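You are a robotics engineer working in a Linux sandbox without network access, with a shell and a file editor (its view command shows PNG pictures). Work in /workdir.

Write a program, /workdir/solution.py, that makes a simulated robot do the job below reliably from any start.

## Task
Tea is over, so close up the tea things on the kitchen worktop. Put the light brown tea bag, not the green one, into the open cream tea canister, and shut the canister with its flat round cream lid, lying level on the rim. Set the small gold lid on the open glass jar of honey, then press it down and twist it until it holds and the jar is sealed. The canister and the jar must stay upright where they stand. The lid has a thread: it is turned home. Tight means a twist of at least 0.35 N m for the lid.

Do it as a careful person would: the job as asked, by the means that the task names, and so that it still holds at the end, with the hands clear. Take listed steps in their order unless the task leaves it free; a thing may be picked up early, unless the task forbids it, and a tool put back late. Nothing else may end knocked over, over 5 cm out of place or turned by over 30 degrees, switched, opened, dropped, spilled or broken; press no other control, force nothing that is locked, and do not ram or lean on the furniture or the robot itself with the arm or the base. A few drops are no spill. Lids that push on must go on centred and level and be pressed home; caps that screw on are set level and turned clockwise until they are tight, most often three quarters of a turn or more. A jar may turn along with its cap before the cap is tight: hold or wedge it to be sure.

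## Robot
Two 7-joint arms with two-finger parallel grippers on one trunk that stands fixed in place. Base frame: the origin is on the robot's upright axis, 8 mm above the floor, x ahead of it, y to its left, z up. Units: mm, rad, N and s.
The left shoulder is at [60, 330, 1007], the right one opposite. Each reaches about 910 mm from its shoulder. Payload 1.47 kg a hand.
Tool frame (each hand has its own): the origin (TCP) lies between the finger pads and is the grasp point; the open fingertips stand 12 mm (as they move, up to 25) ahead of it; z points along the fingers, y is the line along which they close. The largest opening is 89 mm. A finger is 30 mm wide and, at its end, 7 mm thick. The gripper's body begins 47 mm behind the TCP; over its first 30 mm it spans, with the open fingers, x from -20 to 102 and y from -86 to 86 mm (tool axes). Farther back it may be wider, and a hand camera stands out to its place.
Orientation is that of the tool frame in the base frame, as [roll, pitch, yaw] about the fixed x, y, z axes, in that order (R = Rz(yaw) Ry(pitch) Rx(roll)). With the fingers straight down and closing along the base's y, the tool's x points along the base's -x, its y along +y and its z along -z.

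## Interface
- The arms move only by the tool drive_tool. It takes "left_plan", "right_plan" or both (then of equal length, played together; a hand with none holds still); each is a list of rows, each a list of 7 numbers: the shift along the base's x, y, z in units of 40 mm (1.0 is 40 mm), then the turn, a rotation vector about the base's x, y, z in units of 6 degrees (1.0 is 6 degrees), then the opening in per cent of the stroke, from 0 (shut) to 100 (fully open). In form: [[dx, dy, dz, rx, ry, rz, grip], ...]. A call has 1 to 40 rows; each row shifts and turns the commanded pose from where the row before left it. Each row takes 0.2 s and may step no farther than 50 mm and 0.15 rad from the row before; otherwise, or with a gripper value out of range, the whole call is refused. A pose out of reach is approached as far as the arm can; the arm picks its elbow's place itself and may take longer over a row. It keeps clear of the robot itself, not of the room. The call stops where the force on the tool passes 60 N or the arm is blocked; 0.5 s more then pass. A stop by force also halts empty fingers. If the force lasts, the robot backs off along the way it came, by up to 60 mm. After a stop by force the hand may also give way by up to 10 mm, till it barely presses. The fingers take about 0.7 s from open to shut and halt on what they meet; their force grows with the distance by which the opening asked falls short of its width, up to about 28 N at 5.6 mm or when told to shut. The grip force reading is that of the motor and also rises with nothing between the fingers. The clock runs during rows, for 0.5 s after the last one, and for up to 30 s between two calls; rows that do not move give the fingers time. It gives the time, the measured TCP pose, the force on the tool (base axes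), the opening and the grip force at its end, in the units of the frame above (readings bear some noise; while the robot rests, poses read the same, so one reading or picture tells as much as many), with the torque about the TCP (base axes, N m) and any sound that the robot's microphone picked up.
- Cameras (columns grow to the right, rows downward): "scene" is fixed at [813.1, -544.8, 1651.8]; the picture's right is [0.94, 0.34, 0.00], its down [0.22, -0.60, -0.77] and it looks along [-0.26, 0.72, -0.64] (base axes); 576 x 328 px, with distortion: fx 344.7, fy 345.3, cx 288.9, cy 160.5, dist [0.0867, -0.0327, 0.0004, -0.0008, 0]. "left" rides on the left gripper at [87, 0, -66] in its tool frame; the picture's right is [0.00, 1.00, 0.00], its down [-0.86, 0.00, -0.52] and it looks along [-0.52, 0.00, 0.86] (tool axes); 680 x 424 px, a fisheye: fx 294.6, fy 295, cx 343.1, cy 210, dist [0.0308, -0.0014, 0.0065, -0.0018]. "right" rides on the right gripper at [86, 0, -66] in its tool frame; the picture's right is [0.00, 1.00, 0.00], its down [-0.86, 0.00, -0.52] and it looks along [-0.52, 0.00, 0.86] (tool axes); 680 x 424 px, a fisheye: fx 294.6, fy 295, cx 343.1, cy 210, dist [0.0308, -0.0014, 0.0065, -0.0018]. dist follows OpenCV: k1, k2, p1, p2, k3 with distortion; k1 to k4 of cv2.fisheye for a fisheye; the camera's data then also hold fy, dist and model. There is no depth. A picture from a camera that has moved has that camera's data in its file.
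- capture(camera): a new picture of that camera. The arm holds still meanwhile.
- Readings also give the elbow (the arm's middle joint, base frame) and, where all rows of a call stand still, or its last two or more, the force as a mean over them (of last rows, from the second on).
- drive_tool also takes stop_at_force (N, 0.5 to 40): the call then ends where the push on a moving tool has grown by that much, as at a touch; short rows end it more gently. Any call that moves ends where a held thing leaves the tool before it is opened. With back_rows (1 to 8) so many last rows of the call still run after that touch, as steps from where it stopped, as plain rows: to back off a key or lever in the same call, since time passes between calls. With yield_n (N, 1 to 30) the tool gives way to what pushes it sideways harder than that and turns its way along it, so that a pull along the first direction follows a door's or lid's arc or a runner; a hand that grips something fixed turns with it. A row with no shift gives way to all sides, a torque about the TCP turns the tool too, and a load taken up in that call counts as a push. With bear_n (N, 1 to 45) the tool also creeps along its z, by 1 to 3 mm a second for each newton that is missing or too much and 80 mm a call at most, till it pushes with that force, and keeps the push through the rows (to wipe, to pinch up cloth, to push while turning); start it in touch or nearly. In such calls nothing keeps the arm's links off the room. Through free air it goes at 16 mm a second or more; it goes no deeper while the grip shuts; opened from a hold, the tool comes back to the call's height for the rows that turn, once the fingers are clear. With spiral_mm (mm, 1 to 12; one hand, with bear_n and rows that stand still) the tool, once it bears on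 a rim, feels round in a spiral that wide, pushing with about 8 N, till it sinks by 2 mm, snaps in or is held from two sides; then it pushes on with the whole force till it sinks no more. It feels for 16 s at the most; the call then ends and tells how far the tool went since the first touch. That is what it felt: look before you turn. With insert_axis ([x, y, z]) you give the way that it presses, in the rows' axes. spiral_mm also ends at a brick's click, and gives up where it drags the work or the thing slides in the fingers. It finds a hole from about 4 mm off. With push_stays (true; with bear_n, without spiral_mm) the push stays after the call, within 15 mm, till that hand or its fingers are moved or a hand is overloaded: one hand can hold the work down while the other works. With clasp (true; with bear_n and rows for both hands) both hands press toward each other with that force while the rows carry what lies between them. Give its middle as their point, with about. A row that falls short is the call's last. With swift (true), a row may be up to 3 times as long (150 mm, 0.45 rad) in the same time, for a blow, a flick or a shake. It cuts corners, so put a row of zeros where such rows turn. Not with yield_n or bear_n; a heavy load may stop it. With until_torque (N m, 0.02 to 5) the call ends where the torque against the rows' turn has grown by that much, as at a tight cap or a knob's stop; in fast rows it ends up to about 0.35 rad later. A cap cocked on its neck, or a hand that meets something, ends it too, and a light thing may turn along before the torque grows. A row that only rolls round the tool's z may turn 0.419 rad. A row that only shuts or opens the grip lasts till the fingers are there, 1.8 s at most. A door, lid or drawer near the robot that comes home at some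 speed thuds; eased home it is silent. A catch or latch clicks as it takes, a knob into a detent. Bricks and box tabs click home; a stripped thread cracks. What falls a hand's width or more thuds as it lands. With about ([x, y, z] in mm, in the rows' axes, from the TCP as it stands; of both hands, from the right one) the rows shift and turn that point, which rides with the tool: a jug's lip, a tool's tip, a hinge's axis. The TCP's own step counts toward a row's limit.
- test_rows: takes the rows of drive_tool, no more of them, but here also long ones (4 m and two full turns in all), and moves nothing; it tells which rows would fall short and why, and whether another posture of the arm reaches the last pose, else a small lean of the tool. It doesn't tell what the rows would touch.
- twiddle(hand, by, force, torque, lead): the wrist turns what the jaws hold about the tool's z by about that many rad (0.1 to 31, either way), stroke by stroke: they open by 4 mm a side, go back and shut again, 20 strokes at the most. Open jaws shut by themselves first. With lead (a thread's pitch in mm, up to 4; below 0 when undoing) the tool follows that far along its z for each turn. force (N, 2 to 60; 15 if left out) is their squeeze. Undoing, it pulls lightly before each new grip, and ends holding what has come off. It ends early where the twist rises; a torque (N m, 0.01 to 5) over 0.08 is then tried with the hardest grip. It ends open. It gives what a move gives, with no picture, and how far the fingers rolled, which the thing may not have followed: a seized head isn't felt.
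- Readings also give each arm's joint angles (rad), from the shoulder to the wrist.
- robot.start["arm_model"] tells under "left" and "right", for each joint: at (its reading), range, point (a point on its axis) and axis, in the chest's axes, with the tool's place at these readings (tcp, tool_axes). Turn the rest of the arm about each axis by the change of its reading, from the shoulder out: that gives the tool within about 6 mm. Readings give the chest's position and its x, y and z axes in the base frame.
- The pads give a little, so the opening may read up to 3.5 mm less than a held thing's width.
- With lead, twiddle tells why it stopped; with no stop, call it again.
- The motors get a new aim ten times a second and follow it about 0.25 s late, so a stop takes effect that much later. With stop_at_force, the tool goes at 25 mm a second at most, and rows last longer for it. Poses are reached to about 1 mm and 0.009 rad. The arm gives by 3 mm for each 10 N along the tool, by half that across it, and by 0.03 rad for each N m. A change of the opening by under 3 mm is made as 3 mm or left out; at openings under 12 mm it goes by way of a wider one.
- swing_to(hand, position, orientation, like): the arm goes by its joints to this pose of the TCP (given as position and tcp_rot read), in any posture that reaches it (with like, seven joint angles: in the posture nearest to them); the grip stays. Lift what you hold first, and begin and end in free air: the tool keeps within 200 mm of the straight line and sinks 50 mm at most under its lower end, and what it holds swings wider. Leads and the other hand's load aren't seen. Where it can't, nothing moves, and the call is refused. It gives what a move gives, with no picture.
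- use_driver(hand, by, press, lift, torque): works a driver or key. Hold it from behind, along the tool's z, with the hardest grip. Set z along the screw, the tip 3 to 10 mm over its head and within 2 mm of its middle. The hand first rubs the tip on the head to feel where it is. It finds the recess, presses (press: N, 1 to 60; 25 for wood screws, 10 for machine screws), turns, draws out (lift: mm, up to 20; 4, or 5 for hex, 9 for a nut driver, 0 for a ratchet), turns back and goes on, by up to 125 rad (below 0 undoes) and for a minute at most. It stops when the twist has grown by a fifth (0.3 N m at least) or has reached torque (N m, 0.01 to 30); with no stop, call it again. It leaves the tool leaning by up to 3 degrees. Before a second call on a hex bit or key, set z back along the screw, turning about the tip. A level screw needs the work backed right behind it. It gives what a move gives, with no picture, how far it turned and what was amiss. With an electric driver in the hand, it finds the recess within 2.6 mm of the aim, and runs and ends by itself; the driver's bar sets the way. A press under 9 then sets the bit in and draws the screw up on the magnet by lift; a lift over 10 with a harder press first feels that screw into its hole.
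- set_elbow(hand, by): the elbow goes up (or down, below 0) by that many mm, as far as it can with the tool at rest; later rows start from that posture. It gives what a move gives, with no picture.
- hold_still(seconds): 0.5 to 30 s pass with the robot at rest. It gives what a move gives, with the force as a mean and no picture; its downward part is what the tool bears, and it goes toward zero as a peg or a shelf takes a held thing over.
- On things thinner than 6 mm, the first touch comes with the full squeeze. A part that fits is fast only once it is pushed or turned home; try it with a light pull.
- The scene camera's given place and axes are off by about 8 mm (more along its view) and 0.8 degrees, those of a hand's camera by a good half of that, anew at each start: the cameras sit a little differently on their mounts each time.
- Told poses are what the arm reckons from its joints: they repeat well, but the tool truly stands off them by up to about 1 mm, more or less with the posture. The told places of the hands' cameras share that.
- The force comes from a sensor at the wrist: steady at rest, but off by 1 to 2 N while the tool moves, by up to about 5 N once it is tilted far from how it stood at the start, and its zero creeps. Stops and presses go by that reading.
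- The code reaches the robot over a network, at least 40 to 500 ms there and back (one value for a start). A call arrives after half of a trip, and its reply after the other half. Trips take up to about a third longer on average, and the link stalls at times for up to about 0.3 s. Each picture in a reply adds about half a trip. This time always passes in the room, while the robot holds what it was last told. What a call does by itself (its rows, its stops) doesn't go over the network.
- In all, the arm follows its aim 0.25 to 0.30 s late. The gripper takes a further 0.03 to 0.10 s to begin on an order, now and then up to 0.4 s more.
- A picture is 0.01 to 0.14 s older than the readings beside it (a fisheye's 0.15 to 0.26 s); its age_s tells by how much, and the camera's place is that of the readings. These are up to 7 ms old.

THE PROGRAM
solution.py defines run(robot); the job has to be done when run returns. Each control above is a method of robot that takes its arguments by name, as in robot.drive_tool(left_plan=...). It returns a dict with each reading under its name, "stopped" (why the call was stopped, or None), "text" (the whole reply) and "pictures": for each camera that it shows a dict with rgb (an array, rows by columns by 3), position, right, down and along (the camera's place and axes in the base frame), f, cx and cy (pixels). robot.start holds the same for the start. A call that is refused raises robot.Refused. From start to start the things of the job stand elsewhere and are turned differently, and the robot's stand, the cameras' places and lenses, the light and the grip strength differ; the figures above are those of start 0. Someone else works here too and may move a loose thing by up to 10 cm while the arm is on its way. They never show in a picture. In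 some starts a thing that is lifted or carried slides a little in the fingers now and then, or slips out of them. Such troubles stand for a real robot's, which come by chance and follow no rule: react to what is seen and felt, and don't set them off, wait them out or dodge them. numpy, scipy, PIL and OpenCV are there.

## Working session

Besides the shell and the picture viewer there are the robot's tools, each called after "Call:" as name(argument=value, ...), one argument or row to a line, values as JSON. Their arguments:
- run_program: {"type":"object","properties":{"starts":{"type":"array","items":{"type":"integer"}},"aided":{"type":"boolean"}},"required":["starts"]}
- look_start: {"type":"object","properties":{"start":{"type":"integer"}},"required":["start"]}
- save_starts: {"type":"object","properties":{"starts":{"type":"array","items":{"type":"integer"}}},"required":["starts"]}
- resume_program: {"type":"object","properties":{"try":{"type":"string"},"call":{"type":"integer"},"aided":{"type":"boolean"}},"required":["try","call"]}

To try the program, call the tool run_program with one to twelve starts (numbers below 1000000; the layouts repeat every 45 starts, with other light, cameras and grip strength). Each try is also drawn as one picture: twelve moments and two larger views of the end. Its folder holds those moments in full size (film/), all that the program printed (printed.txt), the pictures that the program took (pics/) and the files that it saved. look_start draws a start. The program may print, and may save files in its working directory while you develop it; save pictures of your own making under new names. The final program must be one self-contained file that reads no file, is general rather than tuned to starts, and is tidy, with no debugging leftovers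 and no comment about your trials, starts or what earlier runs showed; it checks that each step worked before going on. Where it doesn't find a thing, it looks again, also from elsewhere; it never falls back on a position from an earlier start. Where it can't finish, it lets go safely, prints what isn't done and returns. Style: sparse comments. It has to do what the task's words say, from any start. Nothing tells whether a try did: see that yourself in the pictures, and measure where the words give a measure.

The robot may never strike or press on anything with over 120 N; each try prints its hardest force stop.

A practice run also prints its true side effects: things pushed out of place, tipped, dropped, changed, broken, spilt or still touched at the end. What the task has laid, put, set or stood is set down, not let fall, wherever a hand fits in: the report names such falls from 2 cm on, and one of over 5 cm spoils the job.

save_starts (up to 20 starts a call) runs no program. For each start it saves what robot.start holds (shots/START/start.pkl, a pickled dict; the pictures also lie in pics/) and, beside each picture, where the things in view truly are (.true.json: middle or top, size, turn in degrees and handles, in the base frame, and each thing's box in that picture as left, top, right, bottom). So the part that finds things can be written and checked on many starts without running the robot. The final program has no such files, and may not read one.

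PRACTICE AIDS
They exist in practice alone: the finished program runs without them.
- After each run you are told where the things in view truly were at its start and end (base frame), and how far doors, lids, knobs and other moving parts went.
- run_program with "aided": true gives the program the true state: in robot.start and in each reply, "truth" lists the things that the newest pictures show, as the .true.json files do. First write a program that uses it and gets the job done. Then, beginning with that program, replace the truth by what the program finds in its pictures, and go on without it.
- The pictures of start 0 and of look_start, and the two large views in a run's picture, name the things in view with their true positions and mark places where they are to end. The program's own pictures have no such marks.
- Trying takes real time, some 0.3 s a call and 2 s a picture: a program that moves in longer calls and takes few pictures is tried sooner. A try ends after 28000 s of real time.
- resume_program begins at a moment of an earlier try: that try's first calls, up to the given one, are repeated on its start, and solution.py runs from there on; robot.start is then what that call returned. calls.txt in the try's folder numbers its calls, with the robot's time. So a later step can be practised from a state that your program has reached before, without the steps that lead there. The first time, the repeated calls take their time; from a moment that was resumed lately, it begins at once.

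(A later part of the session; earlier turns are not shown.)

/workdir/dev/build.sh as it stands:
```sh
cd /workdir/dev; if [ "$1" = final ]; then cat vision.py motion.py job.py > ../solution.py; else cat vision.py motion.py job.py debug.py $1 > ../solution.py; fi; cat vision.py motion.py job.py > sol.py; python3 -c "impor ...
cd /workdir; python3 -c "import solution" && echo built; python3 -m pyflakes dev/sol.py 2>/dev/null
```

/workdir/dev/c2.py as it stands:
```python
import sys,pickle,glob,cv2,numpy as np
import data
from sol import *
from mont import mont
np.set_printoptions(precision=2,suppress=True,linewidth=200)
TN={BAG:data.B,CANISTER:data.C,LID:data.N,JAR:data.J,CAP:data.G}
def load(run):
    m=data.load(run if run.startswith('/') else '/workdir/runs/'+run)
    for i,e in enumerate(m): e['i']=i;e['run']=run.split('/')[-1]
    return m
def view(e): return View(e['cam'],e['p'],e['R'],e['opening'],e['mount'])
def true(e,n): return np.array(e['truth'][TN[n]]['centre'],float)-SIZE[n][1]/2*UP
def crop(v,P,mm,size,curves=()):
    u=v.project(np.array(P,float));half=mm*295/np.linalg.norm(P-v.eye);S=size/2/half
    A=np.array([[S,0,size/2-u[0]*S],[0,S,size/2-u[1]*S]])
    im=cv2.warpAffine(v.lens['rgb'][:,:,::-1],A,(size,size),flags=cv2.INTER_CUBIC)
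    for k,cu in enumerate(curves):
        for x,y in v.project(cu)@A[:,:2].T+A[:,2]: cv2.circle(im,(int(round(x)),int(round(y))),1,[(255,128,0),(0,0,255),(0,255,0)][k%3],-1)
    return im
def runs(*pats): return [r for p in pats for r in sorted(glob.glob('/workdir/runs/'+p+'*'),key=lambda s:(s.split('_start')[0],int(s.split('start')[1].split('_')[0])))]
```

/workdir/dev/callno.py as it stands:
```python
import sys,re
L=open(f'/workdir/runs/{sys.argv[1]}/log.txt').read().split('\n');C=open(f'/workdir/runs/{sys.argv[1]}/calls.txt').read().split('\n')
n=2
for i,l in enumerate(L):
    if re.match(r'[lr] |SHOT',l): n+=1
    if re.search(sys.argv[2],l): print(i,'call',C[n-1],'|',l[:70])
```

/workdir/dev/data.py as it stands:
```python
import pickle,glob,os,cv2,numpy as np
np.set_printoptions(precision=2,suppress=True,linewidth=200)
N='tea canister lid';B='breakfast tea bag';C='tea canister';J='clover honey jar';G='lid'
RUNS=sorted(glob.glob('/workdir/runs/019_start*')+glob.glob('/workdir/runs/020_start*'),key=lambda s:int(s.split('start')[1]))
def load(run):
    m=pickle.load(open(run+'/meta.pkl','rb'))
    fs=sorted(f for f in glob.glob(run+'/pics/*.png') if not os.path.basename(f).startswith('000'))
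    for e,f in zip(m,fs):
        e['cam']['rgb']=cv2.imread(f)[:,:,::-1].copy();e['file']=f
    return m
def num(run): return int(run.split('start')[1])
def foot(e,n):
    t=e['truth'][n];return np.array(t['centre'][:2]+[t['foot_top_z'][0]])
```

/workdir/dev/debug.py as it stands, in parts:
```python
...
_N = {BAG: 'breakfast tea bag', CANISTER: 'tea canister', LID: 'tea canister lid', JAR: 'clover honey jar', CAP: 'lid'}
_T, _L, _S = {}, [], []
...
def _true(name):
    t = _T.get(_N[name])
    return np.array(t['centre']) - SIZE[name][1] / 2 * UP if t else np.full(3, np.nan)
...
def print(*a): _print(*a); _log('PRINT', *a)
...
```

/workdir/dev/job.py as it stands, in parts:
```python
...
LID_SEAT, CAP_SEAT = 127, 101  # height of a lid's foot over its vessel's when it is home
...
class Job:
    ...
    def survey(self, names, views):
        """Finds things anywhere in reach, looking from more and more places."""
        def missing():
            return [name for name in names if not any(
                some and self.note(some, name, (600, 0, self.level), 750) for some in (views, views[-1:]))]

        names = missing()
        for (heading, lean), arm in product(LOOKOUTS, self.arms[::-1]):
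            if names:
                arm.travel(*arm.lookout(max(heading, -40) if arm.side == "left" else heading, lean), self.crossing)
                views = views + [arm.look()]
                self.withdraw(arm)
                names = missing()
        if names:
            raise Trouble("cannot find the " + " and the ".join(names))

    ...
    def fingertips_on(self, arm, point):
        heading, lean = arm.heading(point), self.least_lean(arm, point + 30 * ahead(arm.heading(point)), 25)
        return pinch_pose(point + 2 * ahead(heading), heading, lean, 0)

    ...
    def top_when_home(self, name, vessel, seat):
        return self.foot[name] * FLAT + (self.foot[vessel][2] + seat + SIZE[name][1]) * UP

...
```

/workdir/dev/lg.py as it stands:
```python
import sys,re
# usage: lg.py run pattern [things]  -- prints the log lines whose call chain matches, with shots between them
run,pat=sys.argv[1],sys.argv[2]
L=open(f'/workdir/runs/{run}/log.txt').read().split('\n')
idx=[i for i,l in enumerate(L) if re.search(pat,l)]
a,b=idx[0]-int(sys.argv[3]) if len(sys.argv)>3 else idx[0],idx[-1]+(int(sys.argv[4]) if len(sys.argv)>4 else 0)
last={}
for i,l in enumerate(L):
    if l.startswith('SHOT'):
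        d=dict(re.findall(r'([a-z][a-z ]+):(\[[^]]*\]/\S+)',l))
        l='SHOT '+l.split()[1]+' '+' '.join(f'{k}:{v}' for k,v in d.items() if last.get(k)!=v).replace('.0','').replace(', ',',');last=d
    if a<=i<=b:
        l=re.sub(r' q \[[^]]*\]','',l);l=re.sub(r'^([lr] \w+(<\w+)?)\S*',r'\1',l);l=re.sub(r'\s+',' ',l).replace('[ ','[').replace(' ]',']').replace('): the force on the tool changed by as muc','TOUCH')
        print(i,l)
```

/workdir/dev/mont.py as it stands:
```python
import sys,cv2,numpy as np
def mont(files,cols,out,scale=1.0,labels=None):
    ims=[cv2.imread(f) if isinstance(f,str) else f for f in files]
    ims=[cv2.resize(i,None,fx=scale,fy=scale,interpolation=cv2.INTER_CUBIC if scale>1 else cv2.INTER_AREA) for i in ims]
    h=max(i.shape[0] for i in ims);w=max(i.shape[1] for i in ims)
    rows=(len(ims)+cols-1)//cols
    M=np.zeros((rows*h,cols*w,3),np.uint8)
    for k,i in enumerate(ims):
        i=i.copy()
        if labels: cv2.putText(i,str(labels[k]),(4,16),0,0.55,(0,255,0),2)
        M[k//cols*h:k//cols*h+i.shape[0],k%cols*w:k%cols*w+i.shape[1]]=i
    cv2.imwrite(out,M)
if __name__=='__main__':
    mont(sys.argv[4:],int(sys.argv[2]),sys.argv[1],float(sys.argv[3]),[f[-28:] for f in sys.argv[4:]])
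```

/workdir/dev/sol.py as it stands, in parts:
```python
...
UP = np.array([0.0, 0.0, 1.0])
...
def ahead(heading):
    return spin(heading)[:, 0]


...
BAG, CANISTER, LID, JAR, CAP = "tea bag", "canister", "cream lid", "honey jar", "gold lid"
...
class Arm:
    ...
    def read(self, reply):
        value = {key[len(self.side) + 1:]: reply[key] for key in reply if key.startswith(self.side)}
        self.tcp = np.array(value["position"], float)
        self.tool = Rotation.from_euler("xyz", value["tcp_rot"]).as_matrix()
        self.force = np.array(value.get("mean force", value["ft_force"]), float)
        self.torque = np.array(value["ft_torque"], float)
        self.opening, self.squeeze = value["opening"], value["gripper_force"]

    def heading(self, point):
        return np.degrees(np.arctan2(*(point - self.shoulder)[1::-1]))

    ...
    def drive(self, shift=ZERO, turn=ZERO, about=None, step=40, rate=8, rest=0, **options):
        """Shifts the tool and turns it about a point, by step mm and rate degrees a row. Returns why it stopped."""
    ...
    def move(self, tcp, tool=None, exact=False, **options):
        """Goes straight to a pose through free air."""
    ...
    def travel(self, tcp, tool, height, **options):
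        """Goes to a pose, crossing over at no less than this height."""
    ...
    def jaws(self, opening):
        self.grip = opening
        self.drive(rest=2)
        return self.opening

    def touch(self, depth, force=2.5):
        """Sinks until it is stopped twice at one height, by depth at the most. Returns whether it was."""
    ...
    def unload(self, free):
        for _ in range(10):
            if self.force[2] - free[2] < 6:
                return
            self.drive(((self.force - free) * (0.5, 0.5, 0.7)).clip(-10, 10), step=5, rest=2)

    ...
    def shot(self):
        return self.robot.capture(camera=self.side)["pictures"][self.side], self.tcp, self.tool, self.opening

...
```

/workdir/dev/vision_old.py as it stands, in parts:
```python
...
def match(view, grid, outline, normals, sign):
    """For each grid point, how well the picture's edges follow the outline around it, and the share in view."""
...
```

View /workdir/dev/o.png

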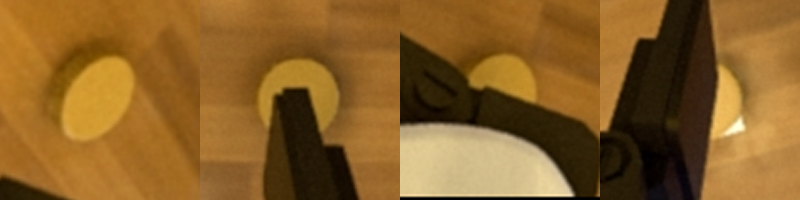

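```bash
cd /workdir/dev; python3 - <<'E'
j=open('job.py').read()
j=j.replace('''            if names:
                arm.travel(''','''            if names:
                arm.grip = 89
                arm.travel(''')
open('job.py','w').write(j)
E
sh build.sh
```

```text
built
```

Call:
run_program(
  starts=[98,114,116,118,124,130,132,134,121,217],
  aided=true,
)

```text
start 98: the program ran to its end; ended at 675 s after 377 calls; force stops 0; side effects: none; picture: runs/038_start98/film.png
truly, at the start (base frame, mm): breakfast tea bag middle [685.0, 237.0, 910.0], turned 5.0 degrees; tea canister middle [813.0, 268.0, 974.0], turned 5.0 degrees; tea canister lid middle [702.0, 389.0, 920.0], turned 5.0 degrees; clover honey jar middle [772.0, -65.0, 963.0], turned -85.0 degrees
truly, at the end (base frame, mm): tea canister middle [840.0, 263.0, 974.0], turned 4.0 degrees; tea canister lid middle [841.0, 263.0, 1050.0], turned -5.0 degrees; clover honey jar middle [772.0, -65.0, 963.0], turned -85.0 degrees
truly, parts that move: kettle lid turns from 0 (shut) to 82 (open) degrees: -0 at the start, -0 to -0 on the way, -0 at the end; cutlery unit right drawer slides from 0 (shut) to 417 (open) mm: 0 at the start, 0 to 0 on the way, 0 at the end; cutlery unit left drawer slides from 0 (shut) to 417 (open) mm: 0 at the start, 0 to 0 on the way, 0 at the end
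Not done: press the cream lid home; set the gold lid on the honey jar; screw the gold lid tight

start 114: the program ran to its end; ended at 638 s after 332 calls; force stops 0; side effects: none; picture: runs/038_start114/film.png
truly, at the start (base frame, mm): breakfast tea bag middle [715.0, 214.0, 912.0], turned 7.0 degrees; tea canister middle [842.0, 249.0, 976.0], turned 7.0 degrees; tea canister lid middle [728.0, 366.0, 921.0], turned 7.0 degrees; clover honey jar middle [824.0, -81.0, 965.0], turned -32.0 degrees
truly, at the end (base frame, mm): tea canister middle [846.0, 248.0, 976.0], turned 7.0 degrees; tea canister lid middle [846.0, 248.0, 1048.0], turned -3.0 degrees; clover honey jar middle [820.0, -81.0, 965.0], turned -30.0 degrees
truly, parts that move: kettle lid turns from 0 (shut) to 82 (open) degrees: -0 at the start, -0 to -0 on the way, -0 at the end; cutlery unit right drawer slides from 0 (shut) to 417 (open) mm: 0 at the start, 0 to 0 on the way, 0 at the end
Done. The gold lid took a twist of 0.65 N m.

start 116: the program ran to its end; ended at 605 s after 357 calls; force stops 0; side effects: none; picture: runs/038_start116/film.png
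truly, at the start (base frame, mm): breakfast tea bag middle [568.0, 139.0, 924.0], turned -122.0 degrees; tea canister middle [743.0, 89.0, 988.0], turned -6.0 degrees; tea canister lid middle [658.0, 229.0, 933.0], turned -6.0 degrees; clover honey jar middle [557.0, -242.0, 977.0], turned -43.0 degrees
truly, at the end (base frame, mm): tea canister middle [749.0, 87.0, 988.0], turned -6.0 degrees; tea canister lid middle [749.0, 87.0, 1060.0], turned -16.0 degrees; clover honey jar middle [554.0, -241.0, 977.0], turned -44.0 degrees; lid middle [554.0, -241.0, 1029.0], turned 50.0 degrees; large glass board middle [628.0, -321.0, 918.0], turned -6.0 degrees
truly, parts that move: kettle lid turns from 0 (shut) to 82 (open) degrees: -0 at the start, -0 to -0 on the way, -0 at the end; cutlery unit right drawer slides from 0 (shut) to 417 (open) mm: 0 at the start, 0 to 0 on the way, 0 at the end
Trouble: the cream lid slipped out of the fingers
Done. The gold lid took a twist of 0.52 N m.

start 118: the program ran to its end; ended at 81 s after 53 calls; force stops 0; side effects: none; picture: runs/038_start118/film.png
truly, at the start (base frame, mm): breakfast tea bag middle [578.0, 126.0, 916.0], turned 171.0 degrees; tea canister middle [766.0, 121.0, 980.0], turned 0.0 degrees; tea canister lid middle [665.0, 251.0, 926.0], turned 0.0 degrees; clover honey jar middle [598.0, -280.0, 969.0], turned -90.0 degrees
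truly, at the end (base frame, mm): breakfast tea bag middle [764.0, 120.0, 920.0], turned 166.0 degrees; tea canister middle [766.0, 121.0, 980.0], turned 0.0 degrees; tea canister lid middle [665.0, 251.0, 926.0], turned 0.0 degrees; clover honey jar middle [598.0, -280.0, 969.0], turned -90.0 degrees
truly, parts that move: kettle lid turns from 0 (shut) to 82 (open) degrees: -0 at the start, -0 to -0 on the way, -0 at the end; cutlery unit right drawer slides from 0 (shut) to 417 (open) mm: 0 at the start, 0 to 0 on the way, 0 at the end; kettle switch turns from 0 (shut) to 14 (open) degrees: -0 at the start, -0 to -0 on the way, -0 at the end

  File "solution.py", line 1107, in g
    r = f(self, *a); _log('CALL', name, show(self, a, r)); return r
  File "solution.py", line 811, in tea_bag_is_in
    if self.empty_hue is None or np.ptp(np.percentile(self.look_into_canister() - self.empty_hue, (20, 92))) < 0.05:
                                                      ~~~~~~~~~~~~~~~~~~~~~~~^^
  File "solution.py", line 1107, in g
    r = f(self, *a); _log('CALL', name, show(self, a, r)); return r
                                        ~~~~^^^^^^^^^^^^
  File "solution.py", line 1111, in <lambda>
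    _wrap('look_into_canister', lambda s, a, r: s.empty_hue is not None and '%.3f' % np.ptp(np.percentile(r - s.empty_hue, (20, 92))))
                                                                                                          ~~^~~~~~~~~~~~~
ValueError: operands could not be broadcast together with shapes (4770,) (4765,)

start 124: the program ran to its end; ended at 451 s after 274 calls; force stops 0; side effects: glass saver1 was pushed out of place; picture: runs/038_start124/film.png
truly, at the start (base frame, mm): breakfast tea bag middle [621.0, 138.0, 927.0], turned -35.0 degrees; tea canister middle [802.0, 174.0, 991.0], turned 6.0 degrees; tea canister lid middle [689.0, 292.0, 937.0], turned 6.0 degrees; clover honey jar middle [795.0, -145.0, 980.0], turned -30.0 degrees
truly, at the end (base frame, mm): tea canister middle [759.0, 162.0, 991.0], turned 11.0 degrees; tea canister lid middle [760.0, 162.0, 1066.0], turned 1.0 degrees; clover honey jar middle [795.0, -145.0, 980.0], turned -30.0 degrees
truly, parts that move: kettle lid turns from 0 (shut) to 82 (open) degrees: -0 at the start, -0 to -0 on the way, -0 at the end; cutlery unit right drawer slides from 0 (shut) to 417 (open) mm: 0 at the start, 0 to 0 on the way, 0 at the end; kettle switch turns from 0 (shut) to 14 (open) degrees: -0 at the start, -0 to -0 on the way, -0 at the end
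Trouble: the fingers found no lid to press
Trouble: the fingers found no lid to press
Trouble: the fingers found no lid to press
Trouble: the fingers found no lid to press
Trouble: the fingers found no lid to press
Not done: press the cream lid home; set the gold lid on the honey jar; screw the gold lid tight

start 130: the program ran to its end; ended at 567 s after 326 calls; force stops 0; side effects: none; picture: runs/038_start130/film.png
truly, at the start (base frame, mm): breakfast tea bag middle [683.0, 239.0, 923.0], turned 4.0 degrees; tea canister middle [811.0, 269.0, 987.0], turned 4.0 degrees; tea canister lid middle [702.0, 391.0, 932.0], turned 4.0 degrees; clover honey jar middle [808.0, -39.0, 976.0], turned -117.0 degrees
truly, at the end (base frame, mm): tea canister middle [817.0, 270.0, 987.0], turned 5.0 degrees; tea canister lid middle [817.0, 270.0, 1059.0], turned -6.0 degrees; clover honey jar middle [804.0, -40.0, 976.0], turned -115.0 degrees
truly, parts that move: kettle lid turns from 0 (shut) to 82 (open) degrees: -0 at the start, -0 to -0 on the way, -0 at the end; cutlery unit right drawer slides from 0 (shut) to 417 (open) mm: 0 at the start, 0 to 0 on the way, 0 at the end; kettle switch turns from 0 (shut) to 14 (open) degrees: -0 at the start, -0 to -0 on the way, -0 at the end; cutlery unit left drawer slides from 0 (shut) to 417 (open) mm: 0 at the start, 0 to 0 on the way, 0 at the end
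Done. The gold lid took a twist of 0.69 N m.

start 132: the program ran to its end; ended at 798 s after 464 calls; force stops 0; side effects: none; picture: runs/038_start132/film.png
truly, at the start (base frame, mm): breakfast tea bag middle [676.0, 303.0, 923.0], turned 7.0 degrees; tea canister middle [802.0, 339.0, 987.0], turned 7.0 degrees; tea canister lid middle [687.0, 456.0, 933.0], turned 7.0 degrees; clover honey jar middle [686.0, 50.0, 976.0], turned -137.0 degrees
truly, at the end (base frame, mm): tea canister middle [820.0, 337.0, 987.0], turned 7.0 degrees; tea canister lid middle [820.0, 337.0, 1060.0], turned -3.0 degrees; clover honey jar middle [685.0, 51.0, 976.0], turned -138.0 degrees
truly, parts that move: kettle lid turns from 0 (shut) to 82 (open) degrees: -0 at the start, -0 to -0 on the way, -0 at the end; cutlery unit right drawer slides from 0 (shut) to 417 (open) mm: 0 at the start, 0 to 0 on the way, 0 at the end; cutlery unit left drawer slides from 0 (shut) to 417 (open) mm: 0 at the start, 0 to 0 on the way, 0 at the end
Done. The gold lid took a twist of 0.79 N m.

start 134: the program ran to its end; ended at 568 s after 378 calls; force stops 0; side effects: none; picture: runs/038_start134/film.png
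truly, at the start (base frame, mm): breakfast tea bag middle [732.0, 242.0, 918.0], turned -1.0 degrees; tea canister middle [863.0, 260.0, 982.0], turned -1.0 degrees; tea canister lid middle [765.0, 391.0, 927.0], turned -1.0 degrees; clover honey jar middle [767.0, -24.0, 971.0], turned -66.0 degrees
truly, at the end (base frame, mm): tea canister middle [867.0, 259.0, 982.0], turned 0.0 degrees; tea canister lid middle [868.0, 259.0, 1054.0], turned -12.0 degrees; clover honey jar middle [767.0, -24.0, 971.0], turned -66.0 degrees
truly, parts that move: kettle lid turns from 0 (shut) to 82 (open) degrees: -0 at the start, -0 to -0 on the way, -0 at the end; cutlery unit right drawer slides from 0 (shut) to 417 (open) mm: 0 at the start, 0 to 0 on the way, 0 at the end; cutlery unit left drawer slides from 0 (shut) to 417 (open) mm: 0 at the start, 0 to 0 on the way, 0 at the end
Trouble: cannot get at the gold lid
Trouble: cannot get at the gold lid
Trouble: cannot get at the gold lid
Trouble: cannot get at the gold lid
Not done: set the gold lid on the honey jar; screw the gold lid tight

start 121: the program ran to its end; ended at 605 s after 376 calls; force stops 0; side effects: none; picture: runs/038_start121/film.png
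truly, at the start (base frame, mm): breakfast tea bag middle [722.0, 198.0, 917.0], turned 6.0 degrees; tea canister middle [849.0, 231.0, 981.0], turned 6.0 degrees; tea canister lid middle [737.0, 351.0, 927.0], turned 6.0 degrees; clover honey jar middle [897.0, -97.0, 970.0], turned -105.0 degrees
truly, at the end (base frame, mm): tea canister middle [869.0, 234.0, 981.0], turned 6.0 degrees; tea canister lid middle [870.0, 234.0, 1056.0], turned -4.0 degrees; clover honey jar middle [897.0, -97.0, 970.0], turned -105.0 degrees
truly, parts that move: kettle lid turns from 0 (shut) to 82 (open) degrees: -0 at the start, -0 to -0 on the way, -0 at the end; cutlery unit right drawer slides from 0 (shut) to 417 (open) mm: 0 at the start, 0 to 0 on the way, 0 at the end
Not done: press the cream lid home; set the gold lid on the honey jar; screw the gold lid tight

start 217: the program ran to its end; ended at 587 s after 345 calls; force stops 0; side effects: none; picture: runs/038_start217/film.png
truly, at the start (base frame, mm): breakfast tea bag middle [578.0, -369.0, 919.0], turned -47.0 degrees; tea canister middle [681.0, -450.0, 983.0], turned -47.0 degrees; tea canister lid middle [708.0, -288.0, 928.0], turned -47.0 degrees; clover honey jar middle [496.0, -667.0, 972.0], turned -79.0 degrees
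truly, at the end (base frame, mm): breakfast tea bag middle [684.0, -452.0, 923.0], turned -10.0 degrees; tea canister middle [683.0, -453.0, 983.0], turned -47.0 degrees; tea canister lid middle [684.0, -453.0, 1055.0], turned -61.0 degrees; clover honey jar middle [523.0, -677.0, 972.0], turned -110.0 degrees
truly, parts that move: front right ring knob turns from 0 (shut) to 165 (open) degrees: 0 at the start, 0 to 0 on the way, 0 at the end; top oven dial turns from 0 (shut) to 200 (open) degrees: 0 at the start, 0 to 0 on the way, 0 at the end; kettle lid turns from 0 (shut) to 82 (open) degrees: -0 at the start, -0 to -0 on the way, -0 at the end; cutlery unit right drawer slides from 0 (shut) to 417 (open) mm: 0 at the start, 0 to 0 on the way, 0 at the end; kettle switch turns from 0 (shut) to 14 (open) degrees: -0 at the start, -0 to -0 on the way, -0 at the end
Not done: screw the gold lid tight
```

```bash
cd /workdir/dev; python3 summ.py 038 | sed -E 's/plan [^|]*\| //; s/Done. The gold lid took a twist of//; s/Trouble: //g'
```

```text
98: [45]H tea bag  s0.65 t-0.2/3 e(1,-1,2) | hue 0.162 | [69]S!lid | lid T rel(-4,1,77)t8 can(9,-2) | [8.2 3.3 2.2] | lid T rel(-1,1,76)t5 can(13,-3) | [6.3 2.8 2.2] | lid T rel(0,0,76)t5 can(20,-3) | [5.7 2.8 2.1] | lid T rel(0,0,76)t4 can(27,-5) | [5.4 2.7 2. ] | [411]Not done: press the cream lid home; set the gold lid on the hone | END lid(0,0,76)t4 can(27,-5)
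114: hue 0.132 | lid T rel(1,0,76)t4 can(2,-1) | [-0.6 -0.3 -0.4] | cap T rel(0,0,55)t0 y46 jar(-3,-1)1 | s275:65 | cap T rel(0,0,52)t0 y136 jar(-3,0)2 | [-1.4 -1.3 -1.3] | [370] 0.65 N m. | END lid(0,0,72)t0 can(4,-1)
116: hue 0.139 | [84]the cream lid slipped out of the fingers | [90]N!lid | lid F rel(-64,136,-55)t0 can(1,0) | lid T rel(1,0,76)t4 can(2,0) | [0.2 0.4 0.2] | cap T rel(0,0,55)t0 y357 jar(-1,0)0 | s250:52 | cap T rel(0,0,52)t0 y94 jar(-1,1)-1 | [-0.3 -0.3 -0.5] | [400] 0.52 N m. | END lid(0,0,72)t0 can(6,-2)
118: [60] | END lid(-101,130,-54)t0 can(0,0)
121: hue 0.127 | lid T rel(1,0,77)t4 can(3,-1) | [4.9 2.5 2.6] | lid T rel(1,-1,76)t3 can(8,0) | [4.8 2.3 2.6] | lid T rel(1,0,76)t3 can(13,1) | [4.3 1.9 1.9] | lid T rel(1,0,76)t3 can(18,2) | [4. 1.4 1.7] | [407]Not done: press the cream lid home; set the gold lid on the hone | END lid(1,0,76)t3 can(18,2)
124: [31]S!bag | hue 0.154 | [95]H cream li s0.42 t13.0/25 e(2,0,9) | [98]H cream li s0.36 t8.8/20 e(2,-0,8) | [99]S!canister | [107]H cream li s0.36 t9.2/21 e(1,-0,8) | lid T rel(-1,0,77)t5 can(68,-16) | [5.7 1.7 2.5] | lid T rel(0,0,76)t4 can(73,-16) | [271]the fingers found no lid to press | [278]the fingers found no lid to press | [285]the fingers found no lid to press | [292]the fingers found no lid to press | [299]the fingers found no lid to press | [302]Not done: press the cream lid home; set the gold lid on the hone | END lid(0,0,76)t4 can(73,-16)
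130: [35]S!bag | [60]H tea bag  s0.88 t8.4/8 e(0,-0,-2) | hue 0.072 | lid T rel(2,-1,77)t6 can(4,1) | [0.6 0.7 0.5] | cap T rel(0,0,55)t0 y131 jar(-3,-1)2 | s272:69 | cap T rel(0,0,52)t0 y221 jar(-3,0)2 | [-1.2 -1.1 -1.2] | [366] 0.69 N m. | END lid(0,0,72)t0 can(6,1)
132: [35]S!bag | [59]H tea bag  s0.52 t0.1/2 e(1,-0,3) | hue 0.101 | lid T rel(-3,1,77)t8 can(9,0) | [7.5 3. 1.5] | lid T rel(-4,1,77)t8 can(14,-3) | [7.8 2.9 1.3] | lid T rel(-1,0,77)t5 can(17,-4) | [-0.5 -0.4 -0.4] | cap T rel(0,0,56)t0 y153 jar(-1,0)0 | s269:79 | cap T rel(0,0,53)t0 y245 jar(-1,0)-1 | [-0.1 -0. -0.1] | [511] 0.79 N m. | END lid(0,0,73)t0 can(18,-2)
134: hue 0.113 | lid T rel(1,-1,76)t5 can(2,-1) | [0.5 0.7 0.6] | [192]S!lid | [202]S!lid | [219]S!lid | [233]S!lid | [234]cannot get at the gold lid | [241]N!lid | cap F rel(8,-155,-49)t0 y65 jar(0,0)0 | [261]S!lid | [275]S!lid | [289]S!lid | [303]S!lid | [304]cannot get at the gold lid | [311]N!lid | cap F rel(8,-155,-49)t0 y65 jar(0,0)0 | [332]S!lid | [346]S!lid | [360]S!lid | [374]S!lid | [375]cannot get at the gold lid | [382]N!lid | cap F rel(8,-155,-49)t0 y65 jar(0,0)0 | [405]S!lid | [419]S!lid | [433]S!lid | [447]S!lid | [448]cannot get at the gold lid | [455]N!lid | cap F rel(8,-155,-49)t0 y65 jar(0,0)0 | [459]Not done: set the gold lid on the honey jar; screw the gold lid  | END lid(1,0,72)t0 can(4,-1)
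217: [16]N!lid | hue 0.073 | lid T rel(1,0,77)t5 can(4,-2) | [-0.1 -0.1 0. ] | cap T rel(0,0,55)t0 y54 jar(-1,1)0 | s275:4 | cap T rel(0,0,53)t0 y171 jar(-2,2)-47 | w12:20 | cap T rel(0,0,53)t0 y161 jar(7,-1)-45 | w15:27 | cap T rel(0,0,53)t0 y160 jar(16,-3)-42 | w18:16 | cap T rel(0,0,53)t0 y155 jar(27,-10)-31 | plan None | cap T rel(0,0,53)t0 y155 jar(27,-10)-31 | plan None | cap T rel(0,0,53)t0 y155 jar(27,-10)-31 | plan None | cap T rel(0,0,53)t0 y155 jar(27,-10)-31 | [410]Not done: screw the gold lid tight | END lid(1,0,72)t0 can(2,-3)
```

```bash
cd /workdir/dev; python3 lg.py 038_start98 'ease_on<lay|roll_off' 4 6 | sed -E 's/ Tz \S+//; s/ p \[[^]]*\]//' | cut -c1-200
```

```text
93 l move<travel d [43.6 -155.4 2.6] F [0.3 -0.3 -0.4] op 20.7 G 23.8 
94 SHOT 23 cream lid:[811,268,1098]/-9/9
95 HELD cream lid [0.4 5.4 67.6] from [-0.4 5.4 67.5] share 0.85 tilt 9.3 9 err [1.6 -0.3 1.3]
96 STILL canister True ['0.93', '0.78', '0.50'] err [1.3 -0.9 0.5]
97 l move<ease_on d [0.2 0.2 -22.9] F [0.2 -0.2 -0.3] op 20.7 G 24.6 
98 l move<ease_on d [0.1 -0.4 -10.2] F [0.3 -0.3 -0.2] op 19.9 G 22.8 
99 l move<ease_on d [0.2 0.1 -1.] F [0.1 -0.1 -0.2] op 19.9 G 23.9 
100 l touch<ease_on d [0. -0.2 -9.8] F [0. -0.4 -0.2] op 19.9 G 23.8 
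101 l ease_on<lay_on_cream_lid d [5.9 -0.4 -0.4] F [0.2 -0.1 0.] op 19.9 G 24.0 
102 l ease_on<lay_on_cream_lid d [-2.1 -0.6 -3.5] F [0.1 -0.4 0.5] op 19.9 G 23.7 : the force on the tool changed by as much
103 l touch<lay_on_cream_lid d [0. 0.1 -0.1] F [0.2 -0.4 1.4] op 19.9 G 23.7 : the force on the tool changed by as much
104 l touch<lay_on_cream_lid d [0. 0. 0.] F [0.4 -0.4 1.5] op 19.9 G 24.0 : the force on the tool changed by as much
105 l move<roll_off_rim d [2.5 0.3 2.1] F [0.1 -0.4 0.] op 24.2 G 0.1 
106 l move<roll_off_rim d [2.3 -0.8 2.2] F [0.1 -0.3 -0.1] op 28.1 G 0.0 
107 l move<roll_off_rim d [3.4 -0.3 1.6] F [0.2 -0.2 0.] op 32.0 G 0.1 
108 l move<roll_off_rim d [3.1 -0.2 1.] F [0.1 -0.3 0.] op 35.9 G 0.1 
109 l move<roll_off_rim d [1.8 0.2 -0.5] F [0.1 -0.1 0.] op 40.2 G 0.2 
110 l move<roll_off_rim d [3.2 -0.9 0.9] F [0.1 -0.2 0.] op 44.1 G 0.1 
111 l roll_off_rim<lay_on_cream_lid d [-25.1 2.4 0.5] F [0.1 -0.2 0.] op 44.1 G 0.0 
112 l move<travel d [0.5 0. 37.7] F [0. -0.3 0.1] op 88.9 G 0.0 
113 l move<travel d [13.3 -71. 0.2] F [0.4 -0.3 -0.1] op 88.9 G 0.0 
114 SHOT 24 tea bag:[821,267,914]/-6/0 canister:[822,266,974]/3/0 cream lid:[818,267,1051]/-7/8
115 l move<travel d [4.8 70.9 -1.5] F [0.3 -0.2 -0.1] op 88.9 G 0.0 
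116 SHOT 25 
117 NOTE cream lid True [818.6 266.7 1038.8] err [0.6 -0.3 0.8]
```

```bash
cd /workdir/dev; for s in 98 121 132 124; do python3 callno.py 038_start$s 'CALL cream_lid_is_on' | head -1; done; python3 lg.py 038_start121 'push_down<press_cream' 0 0 | head -16 | sed -E 's/ Tz \S+//; s/ op .*//' | cut -c1-200; cat > t.py <<'E'
from c2 import *
ims=[]
for r in ('038_start98','038_start121','038_start114'):
    m=load(r)
    e=[e for e in m if 'pinch_lid' in e['tag'] and 'reach_for' in e['tag']][-1]
    ims.append(crop(view(e),true(e,LID)+10*UP,62,420))
cv2.imwrite('o.png',np.hstack(ims))
E
python3 t.py; cat ../shots/0/pics/000_scene.true.json | python3 -c "
import json,sys
d=json.load(sys.stdin);d=d if isinstance(d,list) else d.get('things',d)
for t in d:
    if 'canister' in t['name']: print(t)"
```

```text
118 call 95 158.1 s drive_tool | CALL cream_lid_is_on True
109 call 88 128.5 s drive_tool | CALL cream_lid_is_on True
120 call 96 145.6 s drive_tool | CALL cream_lid_is_on True
134 call 107 147.1 s drive_tool | CALL cream_lid_is_on True
112 l move<push_down p [846.5 231. 1110.4] d [-0.2 -0.6 -7.5] F [2. 0.8 1.]
113 l touch<push_down p [846.2 230.8 1097.7] d [-0.3 -0.2 -12.7] F [2.3 0.9 1.8]
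114 l touch<push_down p [845.9 231. 1097.8] d [-0.3 0.2 0.1] F [1.6 1. 2.]
115 l press<push_down p [845.7 231. 1097.6] d [-0.2 0. -0.2] F [2.1 0.9 7.]
116 l press<push_down p [845.5 231.1 1097.5] d [-0.2 0.1 -0.1] F [2. 1. 12.1]
117 l press<push_down p [845.4 230.9 1097.4] d [-0.1 -0.2 -0.1] F [1.4 1.4 16.9]
118 l press<push_down p [845.2 231. 1097.3] d [-0.2 0.1 -0.1] F [1.4 1.3 21.6]
119 l press<push_down p [845.6 231.1 1097.3] d [0.4 0.1 0.] F [0.4 1.6 26.7]
120 l press<push_down p [845.1 231.2 1097.1] d [-0.5 0.1 -0.2] F [2.2 0.8 8.5]
121 l press<push_down p [844.8 231. 1097.1] d [-0.3 -0.2 0.] F [2.2 0.9 13.2]
122 l press<push_down p [844.5 231.1 1096.9] d [-0.3 0.1 -0.2] F [1.4 1.1 18.1]
123 l press<push_down p [844.1 231.3 1096.6] d [-0.4 0.2 -0.3] F [1.2 1.1 23.3]
124 l press<push_down p [844.5 231.9 1096.4] d [0.4 0.6 -0.2] F [2. 0.6 28.]
125 l press<push_down p [844.3 232. 1096.2] d [-0.2 0.1 -0.2] F [2.5 0.8 8.8]
126 l press<push_down p [844.9 231.8 1096.] d [0.6 -0.2 -0.2] F [3. 0.7 13.6]
127 l press<push_down p [845.1 231.8 1096.] d [0.2 0. 0.] F [0.7 0.7 18.4]
{'name': 'tea canister', 'centre': [808.0, 300.0, 974.0], 'size': [96.0, 96.0, 135.0], 'yaw': 7.0, 'tilt': 0, 'foot_top_z': [907.0, 1042.0], 'box': [364, 138, 405, 194]}
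{'name': 'tea canister lid', 'centre': [693.0, 418.0, 920.0], 'size': [100.0, 100.0, 26.0], 'yaw': 7.0, 'tilt': 0, 'foot_top_z': [907.0, 933.0], 'box': [336, 139, 366, 160]}Traceback (most recent call last):
  File "/workdir/dev/lg.py", line 14, in <module>
    print(i,l)
    ~~~~~^^^^^
BrokenPipeError: [Errno 32] Broken pipe
```

```bash
cd /workdir/runs; for s in 98 114 116 121 124 130 132 134 217; do echo -n "$s: "; grep -a "press<push_down<press_cream" 038_start$s/log.txt | head -14 | sed -E 's/.* F \[ *\S+ +\S+ +([^]]*)\].*/\1/' | tr '\n' ' '; grep -a -m1 "press<push_down<press_cream" 038_start$s/log.txt | sed -E 's/.* q //'; done; grep -a "press<push_down<press_cream" 038_start121/log.txt | head -7 | sed -E 's/.* q //'; sed -n '94,100p' 038_start121/calls.txt | cut -c1-300
```

```text
98: 6.4 11.8 17.3 22.2 27.5 32.9 8.  13.4 18.9 23.9 28.6 7.9 13.4 18.3 [-0.   0.6  0.2  1.2 -0.1  0.7  0.1] 
114: 6.  10.4 13.7 18.2 23.8 28.4 7.6 12.9 18.3 22.8 27.8 7.4 12.5 17.4 [ 0.   0.6  0.1  1.2 -0.1  0.6  0.1] 
116: 6.4 9.2 15.3 20.8 26.8 31.7 8.3 13.  19.  24.2 30.3 35.9 7.1 12.5 [ 0.1  0.5  0.3  1.2 -0.2  0.9  0.1] 
121: 7.  12.1 16.9 21.6 26.7 8.5 13.2 18.1 23.3 28.  8.8 13.6 18.4 23.6 [ 0.1  0.6  0.1  1.2 -0.1  0.5  0.1] 
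124: 5.8 10.9 15.  19.7 24.9 6.6 11.6 16.1 21.  25.6 6.9 11.1 16.  21.  [ 0.2  0.7 -0.   1.2  0.   0.3 -0. ] 
130: 6.6 10.9 14.6 20.3 26.4 31.7 8.1 14.1 19.8 25.8 31.1 36.9 7.3 13.1 [-0.4  0.6  0.7  1.2 -0.5  0.7  0.3] 
132: 6.6 12.8 18.1 24.  28.8 35.1 8.  13.6 19.1 24.5 30.1 8.3 13.7 19.5 [-0.3  0.5  0.4  1.2 -0.3  0.8  0.1] 
134: 4.9 9.4 14.  19.1 24.3 29.2 7.9 12.6 17.1 22.2 26.9 7.8 12.4 17.3 [ 0.   0.6  0.1  1.2 -0.1  0.4  0. ] 
217: 7.2 14.4 21.1 27.4 33.1 35.9 41.8 4.8 11.8 18.2 24.8 31.7 38.  7.1 [ 0.1  0.2 -0.3  1.5  0.1  0.9 -0.1] 
[ 0.1  0.6  0.1  1.2 -0.1  0.5  0.1] 
[ 0.1  0.6  0.1  1.2 -0.1  0.5  0.1] 
[ 0.1  0.6  0.1  1.3 -0.1  0.4  0.1] 
[ 0.1  0.6  0.1  1.3 -0.1  0.4  0.1] 
[ 0.1  0.6  0.1  1.3 -0.1  0.4  0.1] : the arm was blocked; the commanded pose 
[ 0.1  0.6  0.1  1.3 -0.1  0.4  0.1] 
[ 0.1  0.6  0.1  1.3 -0.1  0.4  0.1] 
94 139.7 s drive_tool
95 141.3 s drive_tool
96 142.9 s drive_tool
97 144.5 s drive_tool
98 146.1 s drive_tool
99 148.2 s drive_tool
100 149.9 s drive_tool
```

```bash
cd /workdir/dev; cat > x1.py <<'E'

def _rel():
    a, b = _T[_N[LID]], _T[_N[CANISTER]]
    return '%s t%s can%s' % (np.subtract(a['centre'], b['centre']), a['tilt'], b['centre'][:2])
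def _run(robot):
    job = Job(robot); arm = job.arms[0]; arm.mount = np.zeros(6)
    arm.shot(); print(_rel())
    for n in LID, CANISTER: job.foot[n] = _true(n)
    job.level = job.foot[CANISTER][2]
    top = job.top_when_home(LID, CANISTER, LID_SEAT); way = ahead(arm.heading(top))
    arm.jaws(0)
    tcp0, tool = job.fingertips_on(arm, top)
    arm.travel(tcp0 + 25 * UP, tool, job.crossing)
    for off, force, opts in ((0, 45, dict(insert_axis=[0, 0, -1])), (-32, 45, dict(insert_axis=[0, 0, -1]))):
        tcp = tcp0 + off * way
        arm.move(tcp + 18 * UP, tool); free = arm.force; arm.touch(26, 3); out = ['%.1f' % (arm.tcp - tcp)[2]]
        try:
            r = robot.drive_tool(left_plan=[[0] * 7] * 20, bear_n=force, **opts); arm.read(r)
            out.append((r['stopped'], arm.force - free, arm.tcp - tcp)); print(r['text'][:150] if off == 0 else '')
        except robot.Refused as e: print(e)
        arm.drive(rest=2); out.append(arm.force - free)
        arm.unload(free); arm.move(tcp + 25 * UP, tool); arm.shot(); print(off, *out, _rel())
E
sh build.sh x1.py
```

```text
built
```

Call:
resume_program(
  try="038_start121",
  call=88,
  aided=true,
)

```text
start 121: the program ran to its end; ended at 174 s after 21 calls; force stops 0; side effects: none; picture: runs/039_start121/film.png
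truly, at the start (base frame, mm): breakfast tea bag middle [722.0, 198.0, 917.0], turned 6.0 degrees; tea canister middle [849.0, 231.0, 981.0], turned 6.0 degrees; tea canister lid middle [737.0, 351.0, 927.0], turned 6.0 degrees; clover honey jar middle [897.0, -97.0, 970.0], turned -105.0 degrees
truly, at the end (base frame, mm): tea canister middle [861.0, 229.0, 981.0], turned 6.0 degrees; tea canister lid middle [861.0, 229.0, 1054.0], turned -3.0 degrees; clover honey jar middle [897.0, -97.0, 970.0], turned -105.0 degrees
truly, parts that move: kettle lid turns from 0 (shut) to 82 (open) degrees: -0 at the start, -0 to -0 on the way, -0 at the end; cutlery unit right drawer slides from 0 (shut) to 417 (open) mm: 0 at the start, 0 to 0 on the way, 0 at the end
[ 1.  0. 77.] t4 can[852.0, 230.0]
t: 145.7
left_position: [847.1, 231.8, 1093.0]
left_tcp_rot: [3.138, -0.909, -0.12]
left_ft_force: [2.4, 0.4, 3.3]
left_mean force: [-0.21, 1.85, 33.1
0 3.2 ('stopped in row 20 (left hand): the arm was blocked; the commanded pose is now the measured one', array([-1.9,  1.1, 32. ]), array([ 0.6,  1. , -1.4])) [ 0.4 -0.2  2.8] [ 1.  0. 73.] t0 can[856.0, 230.0]

-32 -0.4 ('stopped in row 20 (left hand): the arm was blocked; the commanded pose is now the measured one', array([-3.1,  1.7, 33.1]), array([ 1.4, -0.4, -1.7])) [0.  0.6 2.6] [ 0.  0. 73.] t0 can[861.0, 229.0]
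```

```bash
cd /workdir/dev; cat > t.py <<'E'
import re,glob,numpy as np
np.set_printoptions(precision=1,suppress=True)
for r in sorted(glob.glob('/workdir/runs/02[1-4]*/log.txt')+glob.glob('/workdir/runs/038*/log.txt')):
    L=open(r).read().split('\n');cur={};H=None;steps=[]
    for l in L:
        if l.startswith('SHOT'): cur=dict(re.findall(r'([a-z][a-z ]+):(\[[^]]*\]/\S+)',l))
        P=lambda n:np.array(eval(cur[n].split('/')[0]))
        if l.startswith('HELD cream'): H=l;c0=P('canister');steps=[]
        m=re.match(r'\w (\S+) p .* d \[([^]]*)\] F \[([^]]*)\].* op (\S+)',l)
        if m and re.match('touch<ease_on<lay|ease_on<lay|touch<lay',m[1]): steps.append('%s%.1f'%(m[1][0],float(m[2].split()[2])));op=m[4]
        if l.startswith('CALL cream_lid_is_on T'):
            print(r[14:26],re.sub(r'\s+',' ',H[14:].split('from')[0]+H.split('share')[1]),op,*steps,P('cream lid')-P('canister'),cur['cream lid'].split('/')[2],(P('canister')-c0)[:2]);break
E
python3 t.py
```

```text
022_start1/l  [ 1. 8.3 65.5] 0.96 tilt 9.1 9 err [ 0.3 0.3 -0.4] 21.9 t-12.4 e-0.5 e-6.2 t-0.4 t-0.4 [ 1. -1. 77.] 5 [2. 0.]
022_start31/  [-0.7 -4.4 69.6] 0.97 tilt 8.8 9 err [ 1. 0.3 -0. ] 18.9 t-13.1 e-0.1 e-4.7 t-2.6 t0.1 [ 0.  0. 76.] 4 [-1.  0.]
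022_start6/l  [-1.1 1.5 68.9] 0.90 tilt 8.8 9 err [ 1.2 -0.2 -0.1] 20.0 t-12.9 e0.1 e-4.3 t0.0 t0.0 [-4.  1. 77.] 8 [6. 0.]
024_start1/l  [-0.7 7.7 65.9] 0.96 tilt 9.1 9 err [ 0.6 -0.3 -0.4] 21.6 t-9.4 e-0.5 e-9.2 t-0.6 t-0.3 [ 1.  0. 77.] 3 [ 1. -1.]
024_start2/l  [ 0.2 -2.2 69.4] 0.96 tilt 9.2 9 err [ 0.9 1.3 -0.3] 18.9 t-9.7 e0.1 e-9.5 t0.0 t0.0 [ 2. -1. 76.] 5 [3. 0.]
024_start21/  [-1.3 5.4 66.1] 0.64 tilt 9.2 9 err [-0.4 0.2 -0.4] 21.1 t-8.8 e-0.3 e-10.4 t0.0 t0.0 [ 2.  0. 77.] 4 [ 1. -2.]
024_start31/  [-0.1 -4.4 70. ] 0.96 tilt 9.5 9 err [1.4 0.1 0.5] 18.9 t-9.6 e-0.6 e-8.0 t0.0 t-0.2 [ 2. -1. 77.] 4 [ 2. -1.]
024_start6/l  [-1.1 -0.8 69.7] 0.89 tilt 12.4 12 err [ 1.2 -0.3 -0.5] 18.8 t-9.9 e-0.4 e-3.5 t-0.6 t-0.1 [-5.  1. 78.] 10 [ 8. -2.]
024_start7/l  [-1.5 -4.6 69.6] 0.85 tilt 9.8 9 err [ 0.9 -0.5 -0.2] 18.5 t-9.5 e-0.1 e-7.8 t-0.5 t0.0 [ 1. -1. 77.] 5 [3. 1.]
038_start114  [-0.3 0.9 68.9] 0.94 tilt 8.7 8 err [ 1.1 -0.5 -0.2] 19.4 t-9.6 e-0.5 e-10.0 t-0.6 t0.5 [ 1.  0. 76.] 4 [ 2. -1.]
038_start116  [ 1.5 3.6 67.5] 0.78 tilt 9.1 10 err [-0.2 0.4 -0.3] 20.4 t-9.7 e-0.1 e-10.4 t-0.4 t-0.4 [ 1.  0. 76.] 4 [1. 0.]
038_start121  [-0.3 8.2 65.1] 0.79 tilt 9.0 9 err [-0.5 1.6 -0.9] 22.7 t-9.5 e0.2 e-10.3 t-1.2 t0.0 [ 1.  0. 77.] 4 [ 3. -1.]
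038_start124  [ 0.3 1.1 68.1] 0.36 tilt 9.2 21 err [ 1.4 -0.5 8.5] 0.0 t-3.2 t-0.4 e0.4 e-10.7 t-8.4 [-1.  0. 77.] 5 [ 64. -14.]
038_start130  [-0.6 0.2 68.9] 0.82 tilt 9.6 10 err [ 0.3 -0.4 -0.2] 19.3 t-9.8 e-0.2 e-8.2 t0.9 t-0.1 [ 2. -1. 77.] 6 [3. 1.]
038_start132  [-0.4 0. 69.1] 0.79 tilt 13.3 13 err [ 0.6 -0.5 0.8] 18.9 t-9.7 e-0.5 e-5.4 t-0.1 t-0.1 [-3.  1. 77.] 8 [8. 1.]
038_start134  [ 0.3 8.5 65. ] 0.79 tilt 8.9 9 err [0.1 1.1 0.1] 21.9 t-8.5 e-0.4 e-9.9 t-0.2 t0.0 [ 1. -1. 76.] 5 [ 2. -1.]
038_start217  [ 0.3 -6.6 68.6] 0.80 tilt 9.3 11 err [-1.5 1.7 0.5] 18.4 t-9.8 e0.1 e-11.3 t-0.1 t0.0 [ 1.  0. 77.] 5 [ 4. -2.]
038_start98/  [ 0.4 5.4 67.6] 0.85 tilt 9.3 9 err [ 1.6 -0.3 1.3] 19.9 t-9.8 e-0.4 e-3.5 t-0.1 t0.0 [-4.  1. 77.] 8 [ 9. -2.]
```

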